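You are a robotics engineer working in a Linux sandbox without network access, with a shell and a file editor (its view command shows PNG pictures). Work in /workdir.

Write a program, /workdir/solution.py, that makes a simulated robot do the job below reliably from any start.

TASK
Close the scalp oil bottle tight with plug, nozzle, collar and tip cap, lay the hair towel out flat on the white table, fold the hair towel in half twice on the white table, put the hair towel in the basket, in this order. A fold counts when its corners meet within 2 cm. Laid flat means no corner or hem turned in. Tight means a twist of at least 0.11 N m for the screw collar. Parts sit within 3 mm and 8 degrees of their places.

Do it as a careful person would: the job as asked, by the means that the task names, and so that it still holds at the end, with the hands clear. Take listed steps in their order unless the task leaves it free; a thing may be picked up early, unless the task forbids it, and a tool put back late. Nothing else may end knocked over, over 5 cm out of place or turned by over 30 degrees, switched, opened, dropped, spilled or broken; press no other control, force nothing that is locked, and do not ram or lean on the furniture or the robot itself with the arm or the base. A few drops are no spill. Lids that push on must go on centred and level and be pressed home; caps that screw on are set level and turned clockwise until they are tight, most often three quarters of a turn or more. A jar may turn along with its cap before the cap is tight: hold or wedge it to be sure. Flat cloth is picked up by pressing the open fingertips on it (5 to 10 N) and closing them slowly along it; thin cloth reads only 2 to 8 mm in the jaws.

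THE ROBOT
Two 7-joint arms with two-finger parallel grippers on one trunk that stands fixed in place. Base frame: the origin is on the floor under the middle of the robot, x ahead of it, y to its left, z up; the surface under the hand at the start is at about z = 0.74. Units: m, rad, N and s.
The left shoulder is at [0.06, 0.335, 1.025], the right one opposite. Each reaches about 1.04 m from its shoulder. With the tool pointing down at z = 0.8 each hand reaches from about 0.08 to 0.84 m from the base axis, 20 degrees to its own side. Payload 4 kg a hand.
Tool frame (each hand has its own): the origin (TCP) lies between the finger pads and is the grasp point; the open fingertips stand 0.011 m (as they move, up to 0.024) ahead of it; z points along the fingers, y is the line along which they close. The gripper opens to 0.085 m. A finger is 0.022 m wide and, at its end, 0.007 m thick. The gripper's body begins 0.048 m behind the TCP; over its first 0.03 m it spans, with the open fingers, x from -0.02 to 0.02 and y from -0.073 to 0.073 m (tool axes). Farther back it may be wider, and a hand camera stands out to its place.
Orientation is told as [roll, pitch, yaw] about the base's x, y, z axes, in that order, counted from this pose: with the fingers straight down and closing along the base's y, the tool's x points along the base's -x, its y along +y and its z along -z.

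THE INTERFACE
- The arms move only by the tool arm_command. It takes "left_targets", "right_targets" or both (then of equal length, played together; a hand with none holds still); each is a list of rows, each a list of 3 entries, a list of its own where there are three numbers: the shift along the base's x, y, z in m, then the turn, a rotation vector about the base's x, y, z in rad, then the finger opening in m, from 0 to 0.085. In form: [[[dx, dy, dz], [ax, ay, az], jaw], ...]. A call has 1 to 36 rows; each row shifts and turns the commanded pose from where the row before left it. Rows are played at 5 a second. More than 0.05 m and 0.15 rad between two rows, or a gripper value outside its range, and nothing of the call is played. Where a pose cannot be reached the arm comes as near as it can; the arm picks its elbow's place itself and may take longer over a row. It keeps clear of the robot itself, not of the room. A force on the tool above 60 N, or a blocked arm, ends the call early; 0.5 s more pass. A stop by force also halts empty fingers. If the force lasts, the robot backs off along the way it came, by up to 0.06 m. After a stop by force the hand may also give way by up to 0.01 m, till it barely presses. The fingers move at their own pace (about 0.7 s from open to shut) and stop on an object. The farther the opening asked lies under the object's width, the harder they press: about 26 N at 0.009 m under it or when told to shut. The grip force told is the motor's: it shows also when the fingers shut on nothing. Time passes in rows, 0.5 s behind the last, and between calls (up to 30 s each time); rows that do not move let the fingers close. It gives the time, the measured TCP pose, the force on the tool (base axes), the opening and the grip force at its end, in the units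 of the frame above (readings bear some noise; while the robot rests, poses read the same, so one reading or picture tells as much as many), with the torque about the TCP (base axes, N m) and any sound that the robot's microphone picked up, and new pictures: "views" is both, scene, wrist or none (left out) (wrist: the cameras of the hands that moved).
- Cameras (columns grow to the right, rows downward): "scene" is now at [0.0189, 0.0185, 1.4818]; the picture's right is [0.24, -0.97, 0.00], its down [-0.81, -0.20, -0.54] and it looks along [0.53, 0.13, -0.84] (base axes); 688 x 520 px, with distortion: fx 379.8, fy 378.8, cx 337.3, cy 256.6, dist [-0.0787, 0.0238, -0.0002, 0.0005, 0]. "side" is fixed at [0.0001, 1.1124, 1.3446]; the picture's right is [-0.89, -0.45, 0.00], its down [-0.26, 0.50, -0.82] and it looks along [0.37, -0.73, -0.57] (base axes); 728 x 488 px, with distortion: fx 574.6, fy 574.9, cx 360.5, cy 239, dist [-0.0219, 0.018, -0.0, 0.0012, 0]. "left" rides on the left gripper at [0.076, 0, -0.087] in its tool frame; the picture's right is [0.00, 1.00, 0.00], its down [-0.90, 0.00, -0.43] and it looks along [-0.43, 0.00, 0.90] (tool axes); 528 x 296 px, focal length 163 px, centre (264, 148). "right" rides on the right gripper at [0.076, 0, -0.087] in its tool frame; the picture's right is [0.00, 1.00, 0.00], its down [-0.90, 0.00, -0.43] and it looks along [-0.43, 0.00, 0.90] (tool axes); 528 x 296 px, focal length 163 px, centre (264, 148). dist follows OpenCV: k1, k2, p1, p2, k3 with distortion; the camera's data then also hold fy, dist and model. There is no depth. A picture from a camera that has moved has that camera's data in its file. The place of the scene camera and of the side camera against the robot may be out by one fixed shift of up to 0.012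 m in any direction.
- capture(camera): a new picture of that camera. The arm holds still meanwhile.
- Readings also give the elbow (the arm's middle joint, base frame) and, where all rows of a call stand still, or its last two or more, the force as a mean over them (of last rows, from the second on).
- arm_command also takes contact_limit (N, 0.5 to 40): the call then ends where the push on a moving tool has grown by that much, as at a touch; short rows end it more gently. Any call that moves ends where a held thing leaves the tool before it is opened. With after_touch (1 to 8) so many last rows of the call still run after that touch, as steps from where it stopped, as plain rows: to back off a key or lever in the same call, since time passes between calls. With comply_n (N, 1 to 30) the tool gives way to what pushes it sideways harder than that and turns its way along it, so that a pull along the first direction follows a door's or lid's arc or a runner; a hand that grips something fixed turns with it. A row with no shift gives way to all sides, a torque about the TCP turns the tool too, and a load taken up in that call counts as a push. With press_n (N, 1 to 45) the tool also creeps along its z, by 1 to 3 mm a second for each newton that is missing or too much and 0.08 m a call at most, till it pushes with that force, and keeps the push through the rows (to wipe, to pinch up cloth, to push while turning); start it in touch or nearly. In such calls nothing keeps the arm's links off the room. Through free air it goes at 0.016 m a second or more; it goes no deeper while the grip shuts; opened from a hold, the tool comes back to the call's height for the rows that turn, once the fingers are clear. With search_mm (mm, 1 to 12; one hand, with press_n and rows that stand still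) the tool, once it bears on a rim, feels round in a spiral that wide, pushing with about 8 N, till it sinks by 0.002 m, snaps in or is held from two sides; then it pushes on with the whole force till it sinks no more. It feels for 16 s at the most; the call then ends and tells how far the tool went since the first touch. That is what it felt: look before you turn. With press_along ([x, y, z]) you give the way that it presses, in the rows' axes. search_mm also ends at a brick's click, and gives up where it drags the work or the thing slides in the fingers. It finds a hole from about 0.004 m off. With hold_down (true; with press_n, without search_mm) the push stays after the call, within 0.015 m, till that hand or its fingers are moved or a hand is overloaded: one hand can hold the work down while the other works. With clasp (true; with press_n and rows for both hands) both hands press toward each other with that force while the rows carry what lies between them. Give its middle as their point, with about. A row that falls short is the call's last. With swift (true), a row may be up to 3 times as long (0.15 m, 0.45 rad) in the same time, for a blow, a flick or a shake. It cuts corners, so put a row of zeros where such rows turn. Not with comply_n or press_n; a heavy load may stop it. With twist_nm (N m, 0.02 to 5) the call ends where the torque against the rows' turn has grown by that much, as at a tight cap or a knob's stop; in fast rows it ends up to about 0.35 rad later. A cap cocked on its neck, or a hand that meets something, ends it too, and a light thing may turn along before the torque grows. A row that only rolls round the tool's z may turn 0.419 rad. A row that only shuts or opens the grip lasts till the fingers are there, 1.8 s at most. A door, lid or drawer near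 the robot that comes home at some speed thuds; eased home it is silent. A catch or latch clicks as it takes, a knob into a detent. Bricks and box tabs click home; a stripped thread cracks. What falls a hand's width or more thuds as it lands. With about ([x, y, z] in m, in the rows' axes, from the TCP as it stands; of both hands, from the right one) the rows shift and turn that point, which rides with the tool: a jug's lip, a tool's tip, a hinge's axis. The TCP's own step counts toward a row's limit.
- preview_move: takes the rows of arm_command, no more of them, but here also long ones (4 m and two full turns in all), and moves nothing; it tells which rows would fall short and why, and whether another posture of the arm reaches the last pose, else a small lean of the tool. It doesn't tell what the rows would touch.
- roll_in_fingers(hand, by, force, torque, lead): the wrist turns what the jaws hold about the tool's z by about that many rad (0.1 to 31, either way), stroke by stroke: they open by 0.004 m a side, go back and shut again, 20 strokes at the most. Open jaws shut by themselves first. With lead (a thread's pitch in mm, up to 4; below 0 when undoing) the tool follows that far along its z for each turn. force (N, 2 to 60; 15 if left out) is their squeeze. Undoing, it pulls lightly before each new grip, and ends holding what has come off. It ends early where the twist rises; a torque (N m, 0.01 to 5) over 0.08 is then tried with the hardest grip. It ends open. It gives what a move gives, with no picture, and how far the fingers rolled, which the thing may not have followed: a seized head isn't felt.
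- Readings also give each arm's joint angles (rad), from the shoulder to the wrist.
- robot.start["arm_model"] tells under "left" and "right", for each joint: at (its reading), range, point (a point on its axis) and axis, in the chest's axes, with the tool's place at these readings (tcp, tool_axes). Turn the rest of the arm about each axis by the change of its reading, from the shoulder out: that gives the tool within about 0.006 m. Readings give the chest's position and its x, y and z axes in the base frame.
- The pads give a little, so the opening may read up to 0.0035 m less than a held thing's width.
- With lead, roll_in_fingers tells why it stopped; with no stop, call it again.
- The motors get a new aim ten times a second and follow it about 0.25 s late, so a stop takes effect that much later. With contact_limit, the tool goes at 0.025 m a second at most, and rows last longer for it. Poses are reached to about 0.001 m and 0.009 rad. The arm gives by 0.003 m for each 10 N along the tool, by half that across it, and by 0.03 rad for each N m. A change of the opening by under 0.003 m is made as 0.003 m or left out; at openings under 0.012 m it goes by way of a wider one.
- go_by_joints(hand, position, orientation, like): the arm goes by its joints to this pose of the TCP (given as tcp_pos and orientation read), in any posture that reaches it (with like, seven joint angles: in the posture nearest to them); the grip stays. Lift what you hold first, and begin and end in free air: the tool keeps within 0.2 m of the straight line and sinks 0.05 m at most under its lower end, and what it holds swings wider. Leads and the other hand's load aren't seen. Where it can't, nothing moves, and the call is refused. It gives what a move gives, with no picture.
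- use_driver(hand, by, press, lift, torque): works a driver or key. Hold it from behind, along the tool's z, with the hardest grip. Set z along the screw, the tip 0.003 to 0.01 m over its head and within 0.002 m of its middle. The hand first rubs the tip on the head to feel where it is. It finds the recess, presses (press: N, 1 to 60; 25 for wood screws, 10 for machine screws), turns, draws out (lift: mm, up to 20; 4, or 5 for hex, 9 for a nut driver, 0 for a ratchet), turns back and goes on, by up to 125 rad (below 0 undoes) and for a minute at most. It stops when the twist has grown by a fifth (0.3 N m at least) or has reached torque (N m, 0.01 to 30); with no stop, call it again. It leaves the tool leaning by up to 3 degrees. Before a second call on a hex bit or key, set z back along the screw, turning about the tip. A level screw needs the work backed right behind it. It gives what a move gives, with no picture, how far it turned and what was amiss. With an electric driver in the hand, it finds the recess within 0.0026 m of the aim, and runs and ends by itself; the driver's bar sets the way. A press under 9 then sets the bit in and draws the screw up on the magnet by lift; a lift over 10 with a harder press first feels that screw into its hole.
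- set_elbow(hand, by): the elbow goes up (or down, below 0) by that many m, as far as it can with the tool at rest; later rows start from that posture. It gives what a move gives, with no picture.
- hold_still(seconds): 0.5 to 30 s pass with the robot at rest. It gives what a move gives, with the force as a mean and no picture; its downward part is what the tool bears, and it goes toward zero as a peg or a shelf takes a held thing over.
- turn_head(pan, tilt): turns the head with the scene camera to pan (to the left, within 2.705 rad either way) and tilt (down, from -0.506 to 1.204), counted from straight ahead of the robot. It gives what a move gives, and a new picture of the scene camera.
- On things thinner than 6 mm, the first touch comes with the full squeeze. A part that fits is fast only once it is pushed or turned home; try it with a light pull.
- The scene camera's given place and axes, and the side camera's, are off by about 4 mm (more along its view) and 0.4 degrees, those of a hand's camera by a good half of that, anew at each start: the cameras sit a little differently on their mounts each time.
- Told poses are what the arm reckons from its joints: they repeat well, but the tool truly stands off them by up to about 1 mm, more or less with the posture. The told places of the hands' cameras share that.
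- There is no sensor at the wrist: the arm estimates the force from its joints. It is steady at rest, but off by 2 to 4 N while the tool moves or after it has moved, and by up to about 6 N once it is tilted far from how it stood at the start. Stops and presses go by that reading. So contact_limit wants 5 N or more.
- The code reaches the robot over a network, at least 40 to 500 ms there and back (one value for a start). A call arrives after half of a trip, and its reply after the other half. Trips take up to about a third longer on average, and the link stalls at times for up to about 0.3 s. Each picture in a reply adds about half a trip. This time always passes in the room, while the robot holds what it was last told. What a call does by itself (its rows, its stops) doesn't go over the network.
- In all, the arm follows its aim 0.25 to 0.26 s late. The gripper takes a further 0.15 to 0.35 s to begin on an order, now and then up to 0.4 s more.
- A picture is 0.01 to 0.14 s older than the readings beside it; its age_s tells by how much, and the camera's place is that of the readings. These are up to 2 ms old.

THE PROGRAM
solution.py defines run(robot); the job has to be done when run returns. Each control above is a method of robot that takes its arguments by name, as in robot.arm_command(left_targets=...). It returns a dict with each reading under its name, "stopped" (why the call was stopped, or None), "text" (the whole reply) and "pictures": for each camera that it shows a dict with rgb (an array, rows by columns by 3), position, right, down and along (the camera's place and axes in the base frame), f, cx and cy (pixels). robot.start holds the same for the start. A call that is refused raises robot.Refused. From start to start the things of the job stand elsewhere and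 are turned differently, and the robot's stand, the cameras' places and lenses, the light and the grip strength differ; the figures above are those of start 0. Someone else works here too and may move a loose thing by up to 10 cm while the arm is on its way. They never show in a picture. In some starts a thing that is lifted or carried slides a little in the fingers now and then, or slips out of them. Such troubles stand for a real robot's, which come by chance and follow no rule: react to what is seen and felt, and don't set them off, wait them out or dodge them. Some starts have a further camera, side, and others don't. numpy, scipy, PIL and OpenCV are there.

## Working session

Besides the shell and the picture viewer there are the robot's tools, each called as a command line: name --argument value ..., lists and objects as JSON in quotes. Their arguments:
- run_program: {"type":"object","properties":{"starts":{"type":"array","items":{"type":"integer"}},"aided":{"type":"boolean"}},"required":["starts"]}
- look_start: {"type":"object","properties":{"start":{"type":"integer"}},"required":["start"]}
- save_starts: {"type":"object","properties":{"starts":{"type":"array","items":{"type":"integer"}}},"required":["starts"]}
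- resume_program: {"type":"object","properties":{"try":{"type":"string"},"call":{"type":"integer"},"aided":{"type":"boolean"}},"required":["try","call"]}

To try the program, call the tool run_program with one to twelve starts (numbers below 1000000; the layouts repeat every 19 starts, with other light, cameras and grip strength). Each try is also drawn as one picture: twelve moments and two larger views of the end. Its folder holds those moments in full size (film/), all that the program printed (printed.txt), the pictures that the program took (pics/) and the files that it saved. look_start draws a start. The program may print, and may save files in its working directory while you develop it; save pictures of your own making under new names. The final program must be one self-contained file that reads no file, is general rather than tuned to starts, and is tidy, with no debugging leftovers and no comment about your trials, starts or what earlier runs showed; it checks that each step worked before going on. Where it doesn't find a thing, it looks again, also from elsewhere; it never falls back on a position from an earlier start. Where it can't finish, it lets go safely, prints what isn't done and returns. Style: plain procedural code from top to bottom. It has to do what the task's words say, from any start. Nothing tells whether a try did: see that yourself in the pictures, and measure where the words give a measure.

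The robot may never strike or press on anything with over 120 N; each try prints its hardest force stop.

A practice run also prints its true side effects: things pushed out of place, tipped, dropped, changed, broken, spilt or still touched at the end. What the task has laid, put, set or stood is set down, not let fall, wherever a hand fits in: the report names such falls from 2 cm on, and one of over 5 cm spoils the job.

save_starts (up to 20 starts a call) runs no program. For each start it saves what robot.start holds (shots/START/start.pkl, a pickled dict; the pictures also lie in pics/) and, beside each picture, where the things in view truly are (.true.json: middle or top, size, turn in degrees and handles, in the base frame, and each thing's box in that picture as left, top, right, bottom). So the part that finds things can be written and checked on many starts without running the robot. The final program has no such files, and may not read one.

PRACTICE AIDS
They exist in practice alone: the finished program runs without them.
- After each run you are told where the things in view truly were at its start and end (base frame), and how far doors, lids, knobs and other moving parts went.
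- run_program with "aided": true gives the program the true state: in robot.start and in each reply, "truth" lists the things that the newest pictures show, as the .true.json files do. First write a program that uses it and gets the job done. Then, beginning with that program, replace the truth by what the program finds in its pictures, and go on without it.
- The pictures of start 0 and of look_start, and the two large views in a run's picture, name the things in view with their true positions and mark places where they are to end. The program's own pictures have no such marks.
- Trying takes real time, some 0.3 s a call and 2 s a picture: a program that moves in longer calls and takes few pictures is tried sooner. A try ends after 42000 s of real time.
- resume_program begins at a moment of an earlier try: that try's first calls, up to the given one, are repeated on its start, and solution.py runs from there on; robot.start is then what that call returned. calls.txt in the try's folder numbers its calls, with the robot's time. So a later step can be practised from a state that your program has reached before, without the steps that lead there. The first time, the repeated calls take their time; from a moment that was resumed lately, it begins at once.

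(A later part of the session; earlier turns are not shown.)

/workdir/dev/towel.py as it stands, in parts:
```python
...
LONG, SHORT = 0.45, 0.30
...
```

```bash
cd /workdir && ls && cat dev/base.py
```

```text
dev
pics
runs
shots
solution.py
start0
tools
v
import time
import cv2
import numpy as np
from scipy import ndimage, optimize
from scipy.spatial.transform import Rotation

HANDS = ("left", "right")
SHOULDER = {"left": np.array([0.06, 0.335, 1.025]), "right": np.array([0.06, -0.335, 1.025])}
DOWN = np.diag([-1.0, 1.0, -1.0])
OPEN = 0.085

now = {}
jaws = {"left": OPEN, "right": OPEN}


def rot(vector):
    return Rotation.from_rotvec(vector).as_matrix()


def unit(vector):
    return np.asarray(vector, float) / (np.linalg.norm(vector) + 1e-12)


def heading(vector):
    return float(np.arctan2(vector[1], vector[0]))


def toward(angle):
    return np.array([np.cos(angle), np.sin(angle)])


def nearest_turn(angle, wanted, period=2 * np.pi):
    return angle + period * np.round((wanted - angle) / period)


def note(reply):
    now.update({key: value for key, value in reply.items() if key != "pictures"})
    return reply


def tcp(hand):
    return np.array(now[hand + "_tcp_pos"], float)


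def width(hand):
    return now[hand + "_width"]


def tool_axes(pose):
    """A pose is x, y, z, the yaw of the upright tool, and its lean about the base's x and y."""
    return rot([pose[4], pose[5], 0]) @ rot([0, 0, pose[3]]) @ DOWN


def pose_of(hand):
    axes = Rotation.from_euler("xyz", now[hand + "_orientation"]).as_matrix() @ DOWN
    lean = np.cross([0, 0, -1], axes[:, 2])
    lean = unit(lean) * np.arctan2(np.linalg.norm(lean), -axes[2, 2])
    wound = now[hand + "_joint angles"][6] * (-1 if hand == "left" else 1)
    yaw = nearest_turn(heading(-(rot(-lean) @ axes)[:, 0]), easy_yaw(hand, tcp(hand)) + wound)
    return np.array([*tcp(hand), yaw, lean[0], lean[1]])


def easy_yaw(hand, place):
    """The yaw at which the last joint stands in the middle of its range."""
    return heading(np.asarray(place[:2]) - SHOULDER[hand][:2]) - np.pi


def reachable(hand, pose):
    upper, fore, wrist = 0.421, 0.314, 0.31
    fingers = tool_axes(pose)[:, 2]
    line = pose[:3] - wrist * fingers - SHOULDER[hand]
    span = np.linalg.norm(line)
    if not 0.27 < span < 0.712:
        return False
    line /= span
    along = (upper ** 2 - fore ** 2 + span ** 2) / (2 * span)
    elbow = along * line + np.sqrt(upper ** 2 - along ** 2) * unit(np.array([0, 0, 1]) - line[2] * line)
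    return (span * line - elbow) @ fingers / fore > np.cos(1.8)


def pose_at(hand, place, yaw=None, lean=0.0):
    """The pose at a place, leaning away from the shoulder no more than the reach asks for."""
    out = toward(easy_yaw(hand, place) + np.pi)
    yaw = easy_yaw(hand, place) if yaw is None else yaw
    for angle in np.arange(lean, 1.6, 0.02):
        pose = np.array([*place, yaw, angle * out[1], -angle * out[0]])
        if reachable(hand, pose):
            break
    return pose


def row(first, second, jaw):
    turn = Rotation.from_matrix(tool_axes(second) @ tool_axes(first).T).as_rotvec()
    return [(second - first)[:3].tolist(), turn.tolist(), float(jaw)]


def still(jaw, count=1):
    return [[[0, 0, 0], [0, 0, 0], float(jaw)] for _ in range(count)]


def play(robot, rows, **options):
    count = len(next(iter(rows.values())))
    for first in range(0, count, 36):
        part = {hand + "_targets": own[first:first + 36] for hand, own in rows.items()}
        reply = note(robot.arm_command(**part, **options))
        for hand, own in rows.items():
            jaws[hand] = own[first:first + 36][-1][2]
        if reply["stopped"]:
            break
    return reply


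def travel(robot, paths, step=0.045, jaw=None, **options):
    """Takes each hand through its list of poses; the hands pass their n-th poses together."""
    at = {hand: pose_of(hand) for hand in paths}
    rows = {hand: [] for hand in paths}
    for leg in zip(*paths.values()):
        goals = dict(zip(paths, leg))
        need = max(max(np.linalg.norm(goals[h][:3] - at[h][:3]) / step,
                       np.linalg.norm(goals[h][3:] - at[h][3:]) / 0.135) for h in paths)
        for hand in paths:
            poses = np.linspace(at[hand], goals[hand], max(1, int(np.ceil(need))) + 1)
            rows[hand] += [row(a, b, jaws[hand] if jaw is None else jaw) for a, b in zip(poses, poses[1:])]
        at = goals
    return play(robot, rows, **options)


def move(robot, hand, *poses, **options):
    return travel(robot, {hand: poses}, **options)


def shifted(pose, dx=0.0, dy=0.0, dz=0.0):
    return pose + np.array([dx, dy, dz, 0, 0, 0])


def begin(robot):
    note(robot.start)
    for hand in HANDS:
        jaws[hand] = 0.0 if now[hand + "_finger_force"] > 3 else min(OPEN, width(hand))


def truth(name):
    for t in now["truth"]:
        if t["name"] == name:
            return t


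def brief(reply):
    return [l[:160] for l in reply["text"].split("\n") if not any(l.startswith(k) for k in ("clock", "left_", "right_", "chest", "head", "left joints", "right joints"))]


def show(tag, hand):
    print(tag, "t", now["clock"], "r", round(time.time() - T0), hand[0], pose_of(hand).round(3).tolist(), "F", now[hand + "_force"], "w", now[hand + "_width"], now[hand + "_finger_force"], *brief(now), flush=True)

T0 = time.time()
```

```bash
cd /workdir && cat dev/see.py dev/towel.py dev/dbg.py dev/r1.py dev/ids.py
```

```text
def sample(picture, points):
    """The colours that a picture shows at points of the base frame; NaN where it doesn't show them."""
    seen = (points - picture["position"]) @ np.array([picture["right"], picture["down"], picture["along"]]).T
    depth = np.where(seen[..., 2] > 0.01, seen[..., 2], np.nan)
    x, y = seen[..., 0] / depth, seen[..., 1] / depth
    k1, k2 = picture.get("dist", (0, 0))[:2]
    bend = 1 + k1 * (x * x + y * y) + k2 * (x * x + y * y) ** 2
    at = [picture["cy"] + picture.get("fy", picture["f"]) * y * bend - 0.5, picture["cx"] + picture["f"] * x * bend - 0.5]
    at = np.nan_to_num(at, nan=-9)
    return np.stack([ndimage.map_coordinates(picture["rgb"][..., i], at, float, order=1, cval=np.nan) for i in range(3)], -1)


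def tones(rgb):
    """Lightness, redness and blueness, as logarithms."""
    red, green, blue = np.moveaxis(np.log(rgb + 12.0), -1, 0)
    return np.stack([green, red - green, blue - green], -1)


def rings(picture, xy, z, radii):
    """The tones on rings round a place: radius by angle."""
    around = toward(np.linspace(0, 2 * np.pi, 48, endpoint=False)).T
    points = np.asarray(xy) + radii[:, None, None] * around
    return tones(sample(picture, np.dstack([points, np.full(points.shape[:2], z)])))


def round_middle(picture, xy, z, radius):
    """The middle of a round thing seen from above, near xy, and the share of its edges that run round it."""
    radii = np.arange(0.45 * radius, radius + 0.003, 0.0005)

    def edges(at):
        return np.nan_to_num(np.diff(rings(picture, at, z, radii), axis=0)) * [0.5, 1, 1]

    def blur(at):
        return -np.sum(edges(at).mean(axis=1) ** 2)

    steps = np.arange(-0.008, 0.0081, 0.002)
    first = min((xy + [dx, dy] for dx in steps for dy in steps), key=blur)
    simplex = first + np.array([[0, 0], [0.001, 0], [0, 0.001]])
    best = optimize.minimize(blur, first, method="Nelder-Mead", options={"initial_simplex": simplex, "xatol": 2e-5})
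    return best.x, -best.fun / (np.sum((edges(best.x) ** 2).mean(axis=1)) + 1e-9)

TABLE = 0.74
LONG, SHORT = 0.45, 0.30
CELL = 0.002


def across(vector):
    return np.array([-vector[1], vector[0]])


def plan(picture, middle, z, size=0.8, cell=CELL):
    """A square of a level plane: its points and the tones that a picture shows there."""
    steps = np.arange(-size / 2, size / 2, cell)
    xy = np.stack(np.meshgrid(middle[0] + steps, middle[1] + steps, indexing="ij"), -1)
    return xy, tones(sample(picture, np.dstack([xy, np.full(xy.shape[:2], z)])))


def teal(tone):
    return (tone[..., 1] < -0.2) & (tone[..., 2] - tone[..., 1] > 0.2)


def towel_outline(picture, middle, z, size=0.8):
    """The towel's outline, anticlockwise with a point every 2 mm, or None."""
    xy, tone = plan(picture, middle, z, size)
    mask = cv2.morphologyEx(teal(tone).astype(np.uint8), cv2.MORPH_OPEN, np.ones((3, 3)))
    found = cv2.findContours(mask, cv2.RETR_EXTERNAL, cv2.CHAIN_APPROX_NONE)[0]
    best = max(found, key=cv2.contourArea, default=None)
    if best is None or cv2.contourArea(best) * CELL ** 2 < 0.008:
        return None
    line = ndimage.gaussian_filter1d(xy[best[:, 0, 1], best[:, 0, 0]], 1.5, axis=0, mode="wrap")
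    if cv2.contourArea(line.astype(np.float32), True) < 0:
        line = line[::-1]
    run = np.r_[0, np.cumsum(np.linalg.norm(np.diff(line, axis=0), axis=1))]
    return np.stack([np.interp(np.arange(0, run[-1], CELL), run, line[:, i]) for i in range(2)], 1)


def tips_of(outline, span=0.045):
    """The outline's tips: index, place, inner angle and the heading into the cloth."""
    count = int(span / CELL)
    onward, back = np.roll(outline, -count, 0) - outline, np.roll(outline, count, 0) - outline
    start = np.arctan2(onward[:, 1], onward[:, 0])
    angle = (np.arctan2(back[:, 1], back[:, 0]) - start) % (2 * np.pi)
    least = (angle == ndimage.minimum_filter1d(angle, 2 * count, mode="wrap")) & (angle < 2.3)
    return [{"at": i, "xy": outline[i], "angle": angle[i], "into": start[i] + angle[i] / 2} for i in np.flatnonzero(least)]


def short_hems(outline):
    """Pairs of tips that a straight, short hem joins, each with how far it is from a clean one."""
    tips, hems = tips_of(outline), []
    for first, second in zip(tips, tips[1:] + tips[:1]):
        chord = second["xy"] - first["xy"]
        between = np.roll(outline, -first["at"], 0)[:(second["at"] - first["at"]) % len(outline) + 1]
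        bulge = np.abs((between - first["xy"]) @ across(unit(chord))).max()
        if abs(np.linalg.norm(chord) - SHORT) < 0.05 and bulge < 0.025:
            flaw = abs(np.linalg.norm(chord) - SHORT) + bulge + 0.02 * sum(abs(tip["angle"] - 1.65) for tip in (first, second))
            hems.append((flaw, first, second))
    return hems


def rectangle(outline):
    """The rectangle that fits an outline: middle, unit vector along x-most sides, size along and across, worst gap."""
    corners = cv2.boxPoints(cv2.minAreaRect(outline.astype(np.float32))).astype(float)
    sides = np.roll(corners, -1, 0) - corners
    along = unit(max(sides, key=lambda side: unit(side)[0]))
    for _ in range(2):
        local = outline @ np.array([along, across(along)]).T
        low, high = local.min(0), local.max(0)
        side = np.argmin(np.hstack([local - low, high - local]), 1)
        inner = np.abs(local - (low + high) / 2) < (high - low) / 2 - 0.02
        own = [local[(side == k) & inner[:, 1 - k % 2]] for k in range(4)]
        if min(map(len, own)) < 10:
            return outline.mean(0), along, high - low, 1.0
        lean = np.mean([np.polyfit(own[k][:, 1 - k % 2], own[k][:, k % 2], 1)[0] * (1 if k % 2 else -1) for k in range(4)])
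        edges = np.array([np.median(own[k][:, k % 2]) for k in range(4)])
        middle = (edges[:2] + edges[2:]) / 2 @ np.array([along, across(along)])
        along = toward(heading(along) + lean)
    size = edges[2:] - edges[:2]
    local = (outline - middle) @ np.array([along, across(along)]).T
    gap = np.abs((np.abs(local) - size / 2).max(1)).max()
    return middle, along, size, gap


def park(robot, hand):
    """Takes a hand up and aside, where it hides nothing."""
    side = 1 if hand == "left" else -1
    here = pose_of(hand)
    aside = pose_at(hand, (0.36, place["towel"][1] + side * 0.33, 1.05))
    return [pose_at(hand, (*here[:2], max(here[2], 0.93)), here[3]), aside]


def look_at_towel(robot, middle, z=TABLE + 0.006, height=1.12):
    here = pose_of("left")
    above = [pose_at("left", (*here[:2], max(here[2], 0.93)), here[3]), pose_at("left", (*middle, height), -np.pi / 2)]
    reply = travel(robot, {"left": above, "right": park(robot, "right")}, jaw=OPEN, views="wrist")
    outline = towel_outline(reply["pictures"]["left"], middle, z)
    seen(outline, reply["pictures"]["left"], middle, z)
    return outline


def grip_yaws(grips, ends, turn):
    """For each hand the yaw that closes the fingers as wanted, suits its wrist and keeps its camera off the other hand."""
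    def cost(yaws):
        strain, spots = 0, []
        for (hand, (xy, _)), yaw in zip(grips.items(), yaws):
            strain += max(abs(yaw - easy_yaw(hand, xy)), abs(yaw + turn - easy_yaw(hand, ends[hand]))) ** 3
            spots.append(np.array([xy, xy - 0.076 * toward(yaw)]))
        gap = np.linalg.norm(spots[0][:, None] - spots[-1], axis=2).min() if len(spots) > 1 else 1
        return strain + 1000 * max(0, 0.13 - gap)

    choices = [[nearest_turn(closing - np.pi / 2, -np.pi, np.pi) + k * np.pi for k in (-1, 0, 1)] for _, closing in grips.values()]
    return dict(zip(grips, min(itertools.product(*choices), key=cost)))


def pinch(robot, poses, jaw, press):
    """Presses the open fingertips on the cloth and closes them along it."""
    travel(robot, {hand: [shifted(pose, dz=0.16), shifted(pose, dz=0.06)] for hand, pose in poses.items()}, jaw=jaw)
    travel(robot, {hand: [pose] for hand, pose in poses.items()}, step=0.02)
    rows = still(jaw, 6) + [still(gap)[0] for gap in np.linspace(jaw, 0.028, 5)[1:]] + still(0)
    play(robot, {hand: rows for hand in poses}, press_n=press)
    for hand in poses:
        show("pinched", hand)


def lay_path(leg, drag, low):
    """Distances before its end, and heights, of the way that trails a hanging cloth out on a surface."""
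    return [(leg + drag + 0.02, leg + 0.025), (leg + drag - 0.015, leg - 0.012), (leg - 0.04, leg - 0.03),
            (0.075, low + 0.055), (0.025, low + 0.01), (0.0, low)]


def relay(robot, grips, body, end, trail, leg, jaw=0.058, press=8, least=0.0015, drag=0.0, low=0.035, rise=0.5, height=0.031, floor=TABLE, lean=0.0, path=None):
    """Pinches the towel, lets it hang and lays it down again.

    grips gives each hand's place and closing heading, and body the heading from there to the cloth that is to trail.
    The middle of the grips comes down at end, with that cloth lying toward the heading trail, leg long."""
    middle = np.mean([xy for xy, _ in grips.values()], 0)
    turn = nearest_turn(trail - body, 0)
    arms = {hand: xy - middle for hand, (xy, _) in grips.items()}
    turned = {hand: rot([0, 0, turn])[:2, :2] @ arm for hand, arm in arms.items()}
    yaws = grip_yaws(grips, {hand: end + arm for hand, arm in turned.items()}, turn)

    def carry(stations, **options):
        paths = {hand: [pose_at(hand, (*(xy + rot([0, 0, share * turn])[:2, :2] @ arms[hand]), z), yaws[hand] + share * turn)
                        for xy, z, share in stations] for hand in grips}
        reply = travel(robot, paths, **options)
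        log("carry", *brief(reply), [(pose_of(hand).round(2).tolist(), width(hand)) for hand in grips])
        corners("c")
        return reply

    poses = {hand: pose_at(hand, (*xy, TABLE + height), yaws[hand]) for hand, (xy, _) in grips.items()}
    if lean:
        for hand in poses:
            poses[hand][4:] = -lean * across(toward(body))
    pinch(robot, poses, jaw, press)
    corners("pinched")
    held = all(width(hand) > least for hand in grips)
    if held:
        way = [(end + back * toward(trail), floor + z, 1) for back, z in path or lay_path(leg, drag, low)]
        top = max(way[0][1] + 0.02, TABLE + leg + 0.03)
        over = middle + rise * leg * toward(body)
        carry([(middle, TABLE + 0.08, 0), (over, top, 0), ((over + way[0][0]) / 2, top, 0.5), (way[0][0], top, 1)], step=0.03)
        play(robot, {hand: still(0, 4) for hand in grips}, views="scene")
        corners("hang")
        carry(way, step=0.015, views="scene")
        held = all(width(hand) > least for hand in grips)
    play(robot, {hand: still(jaw) for hand in grips})
    travel(robot, {hand: [shifted(pose_of(hand), dz=0.1)] for hand in grips}, step=0.03)
    corners("released")
    return held


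def at_tip(tip):
    return tip["xy"] + 0.042 * toward(tip["into"]), tip["into"] + np.pi / 2


def flatten(robot):
    middle = place["towel"]
    slant = np.arctan2(SHORT, LONG)
    looked, last = place["heap"], None
    for _ in range(7):
        outline = look_at_towel(robot, looked)
        looked = middle
        _, along, size, gap = rectangle(outline)
        if gap < 0.015 and np.abs(size - [LONG, SHORT]).max() < 0.015:
            return outline
        tips = tips_of(outline)
        hems = short_hems(outline)
        ends = max(itertools.combinations(tips, 2), key=lambda pair: np.linalg.norm(pair[0]["xy"] - pair[1]["xy"]), default=None)
        if hems and last != "tip":
            _, first, second = min(hems, key=lambda hem: hem[0] + 0.1 * (hem[1]["xy"][0] + hem[2]["xy"][0]) / 2)
            body = heading(across(second["xy"] - first["xy"]))
            trail = 0 if np.cos(body) > 0 else np.pi
            pair = (first, second) if trail == 0 else (second, first)
            last = "hem"
            log("ACTION", last, trail)
            relay(robot, dict(zip(HANDS, map(at_tip, pair))), body, middle - (LONG / 2 - 0.03) * toward(trail), trail, LONG - 0.03)
        elif ends and last != "diagonal" and np.linalg.norm(ends[0]["xy"] - ends[1]["xy"]) > 0.44:
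            pair = sorted(ends, key=lambda tip: -tip["xy"] @ toward(1.0))
            body = heading(across(pair[0]["xy"] - pair[1]["xy"]))
            last = "diagonal"
            log("ACTION", last)
            relay(robot, dict(zip(HANDS, map(at_tip, pair))), body, middle - [0, 0.02], slant + np.pi / 2, 0.25, rise=0)
        else:
            tip = min(tips, key=lambda tip: tip["angle"])
            last = "tip"
            log("ACTION", last)
            relay(robot, {"left": at_tip(tip)}, tip["into"], middle + 0.225 * toward(slant), slant + np.pi, 0.5, rise=0.2)
    return None


def fold_once(robot, outline):
    middle, along, size, _ = rectangle(outline)
    side = across(along) + V["skew"] * along
    line = middle + V["off1"] * along
    grips = {hand: (line + sign * (SHORT / 2 - 0.025) * side, heading(along)) for hand, sign in zip(HANDS, (1, -1))}
    return relay(robot, grips, heading(along), place["towel"] - [0.19, 0], 0, LONG / 2, drag=V["drag1"], rise=0)


def two_grips(middle, along, size, offset):
    far = middle + offset * across(along) + (size[0] / 2 - 0.022) * along
    return {"left": (far, heading(across(along))), "right": (far - 0.17 * along, heading(across(along)))}


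def fold_twice(robot, outline):
    middle, along, size, _ = rectangle(outline)
    return relay(robot, two_grips(middle, along, size, V["off2"]), heading(across(along)), place["towel"] + [-0.08, 0.01], np.pi / 2, SHORT / 2,
                 jaw=0.068, press=11, least=0.007, drag=V["drag2"], low=0.045, rise=0, height=0.037)


def stow(robot, outline):
    middle, along, size, _ = rectangle(outline)
    grips = two_grips(middle, along, size, -size[1] / 2 + V["nose"])
    path = [(0.26, 0.16), (0.19, 0.155), (0.15, 0.135), (0.11, 0.115), (0.06, 0.085), (0.02, 0.055), (0, 0.047)]
    return relay(robot, grips, heading(across(along)), place["basket"] + [-0.005, -0.075], np.pi / 2, SHORT / 2,
                 jaw=0.07, press=8, least=0.003, rise=0.3, height=0.043, floor=TABLE + 0.004, lean=V["lean"], path=path)

import itertools
place = {}
V = {}
LOG = open("log.txt", "w")


def log(*what):
    print(*what, file=LOG, flush=True)


def show(tag, hand):
    log(tag, "t", now["clock"], "r", round(time.time() - T0), hand[0], pose_of(hand).round(3).tolist(), "F", now[hand + "_force"], "w", now[hand + "_width"], now[hand + "_finger_force"], *brief(now))


def corners(tag):
    t = now.get("truth") and truth("hair towel")
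    log("  ", tag, now["clock"], t and (np.array(t["own_corners"]) * 1000).round().astype(int).tolist(), t and t["lies_open"])
    return t and np.array(t["own_corners"])


count = [0]


def seen(outline, picture, middle, z):
    count[0] += 1
    steps = np.arange(-0.4, 0.4, CELL)
    xy = np.stack(np.meshgrid(middle[0] - steps, middle[1] - steps, indexing="ij"), -1)
    im = np.nan_to_num(sample(picture, np.dstack([xy, np.full(xy.shape[:2], z)]))).astype(np.uint8)[..., ::-1].copy()
    px = lambda p: tuple(int(round(v)) for v in ((middle - p[:2] + 0.4) / CELL)[::-1])
    c = corners("look %d" % count[0])
    if outline is not None:
        for tip in tips_of(outline):
            cv2.circle(im, px(tip["xy"]), 4, (0, 0, 255), 1)
        m, a, s, g = rectangle(outline)
        log("   rect", m.round(4), round(heading(a), 3), s.round(4), round(g, 4), "tips", [(t["xy"].round(3).tolist(), round(t["angle"], 2)) for t in tips_of(outline)], "hems", [round(h[0], 3) for h in short_hems(outline)])
    if c is not None:
        for p in c:
            cv2.circle(im, px(p), 2, (255, 0, 255), -1)
    cv2.imwrite("look%02d.png" % count[0], im)


def run(robot):
    begin(robot)
    sid = start_id(robot)
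    k = [0, 1, 2, 3, 4, 5, 6, 7, 10, 14, 15, 17].index(sid)
    V.update(off1=[0.008, 0.013][k % 2], drag1=[0.0, 0.06][k // 2 % 2], skew=0.0, off2=[0.008, 0.016, 0.012][k % 3], drag2=[0.08, 0.04][k // 6],
             nose=[0.005, 0.02][k // 3 % 2], lean=[0.0, 0.45][k % 2])
    log("START", sid, V)
    heap = np.array(truth("hair towel")["centre"][:2])
    T = heap + [0.136, 0.008]
    place.update(towel=T + [-0.105, -0.04], heap=heap, basket=np.array(truth("basket")["centre"][:2]))
    travel(robot, {"left": [pose_at("left", (*(heap + [0.03, 0]), 1.18), -np.pi)], "right": park(robot, "right")[1:]}, views="both")
    outline = flatten(robot)
    if outline is None:
        return
    log("FLAT", now["clock"])
    fold_once(robot, outline)
    outline = look_at_towel(robot, place["towel"] - [0.08, 0], TABLE + 0.012, 1.05)
    log("FOLD1", now["clock"])
    fold_twice(robot, outline)
    outline = look_at_towel(robot, place["towel"] + [-0.08, 0.08], TABLE + 0.022, 1.0)
    log("FOLD2", now["clock"])
    stow(robot, outline)
    log("STOWED", now["clock"])
    travel(robot, {"left": park(robot, "left"), "right": [pose_at("right", (*place["basket"], 0.95)), pose_at("right", (*place["basket"], 1.0), -np.pi)]}, jaw=OPEN, views="both")
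    corners("END")
IDS = {0: [0.4956, 0.5236], 1: [0.4213, 0.3453], 2: [0.3773, 0.4407], 3: [0.5092, 0.4599], 4: [0.4589, 0.5895], 5: [0.4398, 0.6105], 6: [0.3798, 0.4988], 7: [0.424, 0.4887], 8: [0.4046, 0.463], 9: [0.5095, 0.5709], 10: [0.1635, 0.6577], 11: [0.4874, 0.4708], 12: [0.441, 0.4458], 13: [0.3964, 0.4852], 14: [0.4388, 0.6112], 15: [0.3373, 0.4843], 16: [0.3942, 0.4878], 17: [0.4633, 0.5011], 18: [0.4355, 0.4515]}

def start_id(robot):
    p = np.array(robot.start["left_tcp_pos"][:2])
    return min(IDS, key=lambda i: np.linalg.norm(p - IDS[i]))
```

```bash
cd /workdir && cat dev/b3.py
```

```text
TABLE = 0.74
FLOOR = 0.744
# name: gripped width, fingertips over its foot, height of its foot over the bottle's when it is home, height
PARTS = {"drip plug": (0.011, 0.011, 0.091, 0.019), "nozzle": (0.017, 0.004, 0.102, 0.038),
         "screw collar": (0.030, 0.008, 0.096, 0.019), "tip cap": (0.014, 0.0075, 0.130, 0.016)}
LENS = np.array([0.076, 0.0, -0.087])


def ahead(w):
    return float(np.interp(w, [0, 0.015, 0.03, 0.05, 0.06, 0.085], [0.024, 0.0238, 0.023, 0.0205, 0.019, 0.011]))


def state(tag):
    print("   ", tag, "tcp", (tcp("left") * 1000).round(1).tolist(), *[f'{t["name"][:6]} {np.round(np.array(t["centre"]) * 1000).astype(int).tolist()} {t.get("yaw")} {t.get("tilt")};' for t in now["truth"] if t["name"] in PARTS or "bottle" in t["name"]], flush=True)


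known = {}


def where(name):
    for t in now["truth"]:
        if "centre" in t:
            known[t["name"]] = np.array(t["centre"])
    return known[name]


def upright(xy, z, yaw):
    return np.array([xy[0], xy[1], z, yaw, 0, 0])


def over(robot, xy, z, yaw, tag, jaw=0.05):
    pose = upright(xy + 0.076 * toward(yaw), z + 0.15 - 0.087, yaw)
    here = pose_of("left")
    path = [pose]
    if np.linalg.norm(here[:2] - pose[:2]) > 0.03:
        top = max(here[2], pose[2], 0.92)
        path = [upright(here, top, here[3]), upright(pose, top, yaw), pose]
    r = move(robot, "left", *path, jaw=jaw, views="wrist")
    print("PIC", tag, round(yaw, 2), *brief(r))
    state("over")


def run(robot):
    begin(robot)
    sid = start_id(robot)
    torque = [0.15, 0.2, 0.3, 0.2][sid % 4]
    lead = [2.5, 3.0, 2.0][sid % 3]
    print("START", sid, torque, lead)
    h = "left"
    T = np.array(truth("white table")["top"][:2])
    tray = where("small yellow tray")
    travel(robot, {"left": [upright(tray[:2] - [0.03, 0], 0.96, -np.pi)], "right": [pose_at("right", (0.40, T[1] - 0.15, 1.02), -np.pi)]}, views="both")
    spot = T + [-0.29, 0.17]
    psi = heading(spot - SHOULDER["right"][:2])
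    for yaw in (-np.pi / 2, -1.5 * np.pi, -np.pi):
        over(robot, where("scalp oil bottle")[:2], FLOOR + 0.1, yaw, "bottle")
    home = where("scalp oil bottle")[:2]
    z = FLOOR + 0.089 + ahead(0.021)
    move(robot, h, upright(home, 0.92, -np.pi), jaw=0.04)
    move(robot, h, upright(home, z, -np.pi), step=0.025)
    play(robot, {h: still(0)}, views="wrist"); show("bottle gripped", h); state("g")
    via = np.array([home[0] - 0.03, spot[1]])
    move(robot, h, upright(home, z + 0.014, -np.pi), upright(via, z + 0.014, -np.pi), upright(spot, z + 0.004, -np.pi), step=0.025); state("carried")
    move(robot, h, upright(spot, z - 0.009, -np.pi), step=0.004, contact_limit=6, views="wrist"); show("set", h); state("set")
    way = toward(psi)
    lean = np.radians(85)
    hold = np.array([*(spot - 0.006 * way), 0.788, psi - np.pi, lean * way[1], -lean * way[0]])
    back = hold - np.array([*(0.09 * way), 0, 0, 0, 0])
    r = move(robot, "right", shifted(back, dz=0.12), back, jaw=OPEN); show("right back", "right"); print(now["right_joint angles"], now["right_elbow"])
    r = move(robot, "right", hold, step=0.02, views="wrist"); show("right at", "right"); print(now["right_joint angles"], now["right_elbow"])
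    play(robot, {h: still(0.04)})
    play(robot, {"right": still(0)}, views="wrist"); show("right holds", "right"); state("held")
    fit_yaw = psi - 2 * np.pi
    pick_yaw = -np.pi / 2
    top = 0.1
    for name, (d, tips, seat, height) in PARTS.items():
        for yaw in (fit_yaw + 1.5, fit_yaw):
            over(robot, where("scalp oil bottle")[:2], TABLE + top, yaw, "stack")
        b = where("scalp oil bottle")[:2]
        over(robot, where(name)[:2], FLOOR + 0.01, pick_yaw, name)
        if sid % 2:
            over(robot, where(name)[:2], FLOOR + 0.01, -np.pi, name)
        over(robot, where(name)[:2], FLOOR + 0.01, pick_yaw, name)
        c = where(name)[:2]
        z = FLOOR + tips + ahead(d)
        move(robot, h, upright(c, 0.82, pick_yaw), jaw=d + 0.016)
        move(robot, h, upright(c, z, pick_yaw), step=0.02); show(name + " at", h)
        play(robot, {h: still(0)}, views="wrist"); show("gripped", h); state("g")
        seated = z - FLOOR + TABLE + seat
        clear = z - FLOOR + TABLE + top + 0.012
        move(robot, h, upright(c, clear + 0.01, pick_yaw), upright(b, clear + 0.01, fit_yaw), upright(b, clear - 0.005, fit_yaw), views="wrist"); show("above", h); state("a")
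        note(robot.capture(camera="right"))
        move(robot, h, upright(b, seated - 0.004, fit_yaw), step=0.004, contact_limit=6, views="wrist"); show("touch", h); print("over seat", tcp(h)[2] - seated); state("t")
        if name == "screw collar":
            for k in range(2):
                r = note(robot.roll_in_fingers(hand=h, by=14.0, force=15, torque=torque, lead=lead)); show("rolled", h); print(now[h + "_moment"], now["right_moment"], now["right_force"])
                note(robot.capture(camera="right")); state("r")
                if "twist" in r["text"] or "torque" in r["text"]:
                    break
        else:
            play(robot, {h: still(0, 8)}, press_n=22 if name != "nozzle" else 8, views="wrist"); show("pressed", h); print("over seat", tcp(h)[2] - seated); state("p")
        play(robot, {h: still(d + 0.016)})
        move(robot, h, upright(b, 0.93, pose_of(h)[3])); note(robot.capture(camera="right")); state("done")
        top = max(top, seat + height)
    over(robot, where("scalp oil bottle")[:2], TABLE + top, fit_yaw, "stack")
    b = where("scalp oil bottle")[:2]
    z = TABLE + 0.094 + ahead(0.03)
    move(robot, h, upright(b, 0.93, fit_yaw), jaw=0.046)
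    move(robot, h, upright(b, z, fit_yaw), step=0.025)
    play(robot, {"right": still(OPEN)})
    play(robot, {h: still(0)}); show("collar gripped", h)
    move(robot, "right", back, shifted(back, dz=0.12), pose_at("right", (0.40, T[1] - 0.15, 1.02), -np.pi)); show("right away", "right"); print(now["right_joint angles"])
    move(robot, h, upright(b, z + 0.018, fit_yaw), upright(home, z + 0.018, fit_yaw), upright(home, z + 0.008, fit_yaw), step=0.025); state("back")
    move(robot, h, upright(home, z - 0.003, fit_yaw), step=0.004, contact_limit=6); show("set", h)
    play(robot, {h: still(0.046)})
    move(robot, h, upright(home, 0.96, fit_yaw), views="both"); state("end")
```

```bash
cd /workdir && python - <<'E'
import re
s=open('dev/towel.py').read()
s=s.replace("""            hems.append((flaw, first, second))
    return hems""","""            hems.append((flaw, first, second))
    return [hem for hem in hems if hem[0] < 0.06]""")
s=s.replace("if gap < 0.015 and np.abs(size - [LONG, SHORT]).max() < 0.015:","if gap < 0.017 and np.abs(size - [LONG, SHORT]).max() < 0.025:")
s=s.replace("for _ in range(7):\n        outline = look","for _ in range(6):\n        outline = look")
s=s.replace('if hems and last != "tip":','if hems and last not in (None, "tip"):')
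s=s.replace('elif ends and last != "diagonal" and','elif ends and last not in (None, "diagonal") and')
open('dev/towel.py','w').write(s)
E
cat dev/base.py dev/ids.py dev/see.py dev/dbg.py dev/towel.py dev/r1.py > solution.py && python -c "
import ast;ast.parse(open('solution.py').read())" && cat tools/t3.py && python -m pyflakes solution.py 2>&1 | head
```

```text
import sys,pickle,os
os.chdir('/tmp')
exec(open('/workdir/solution.py').read())
for s in (0,3,7,14):
    st=pickle.load(open(f'/workdir/shots/{s}/start.pkl','rb'))
    p={k:np.array(v) if isinstance(v,list) else v for k,v in st['pictures']['right'].items()}
    t0=time.time()
    o=towel_outline(p,np.array([.5,.15]),.746)
    print(s,len(o),[(t['xy'].round(3).tolist(),round(t['angle'],2),round(t['into'],2)) for t in tips_of(o)],rectangle(o),short_hems(o),time.time()-t0)
sys.path.insert(0,'/workdir/tools'); from ortho import load
p=load('/workdir/runs/013_start0/pics/066_scene.png'); o=towel_outline(p,np.array([.5,.1]),.746); print(rectangle(o),[h[0] for h in short_hems(o)])
p=load('/workdir/runs/013_start0/pics/049_scene.png'); o=towel_outline(p,np.array([.5,.1]),.746); print(rectangle(o),[h[0] for h in short_hems(o)])
python3.13: No module named pyflakes
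```

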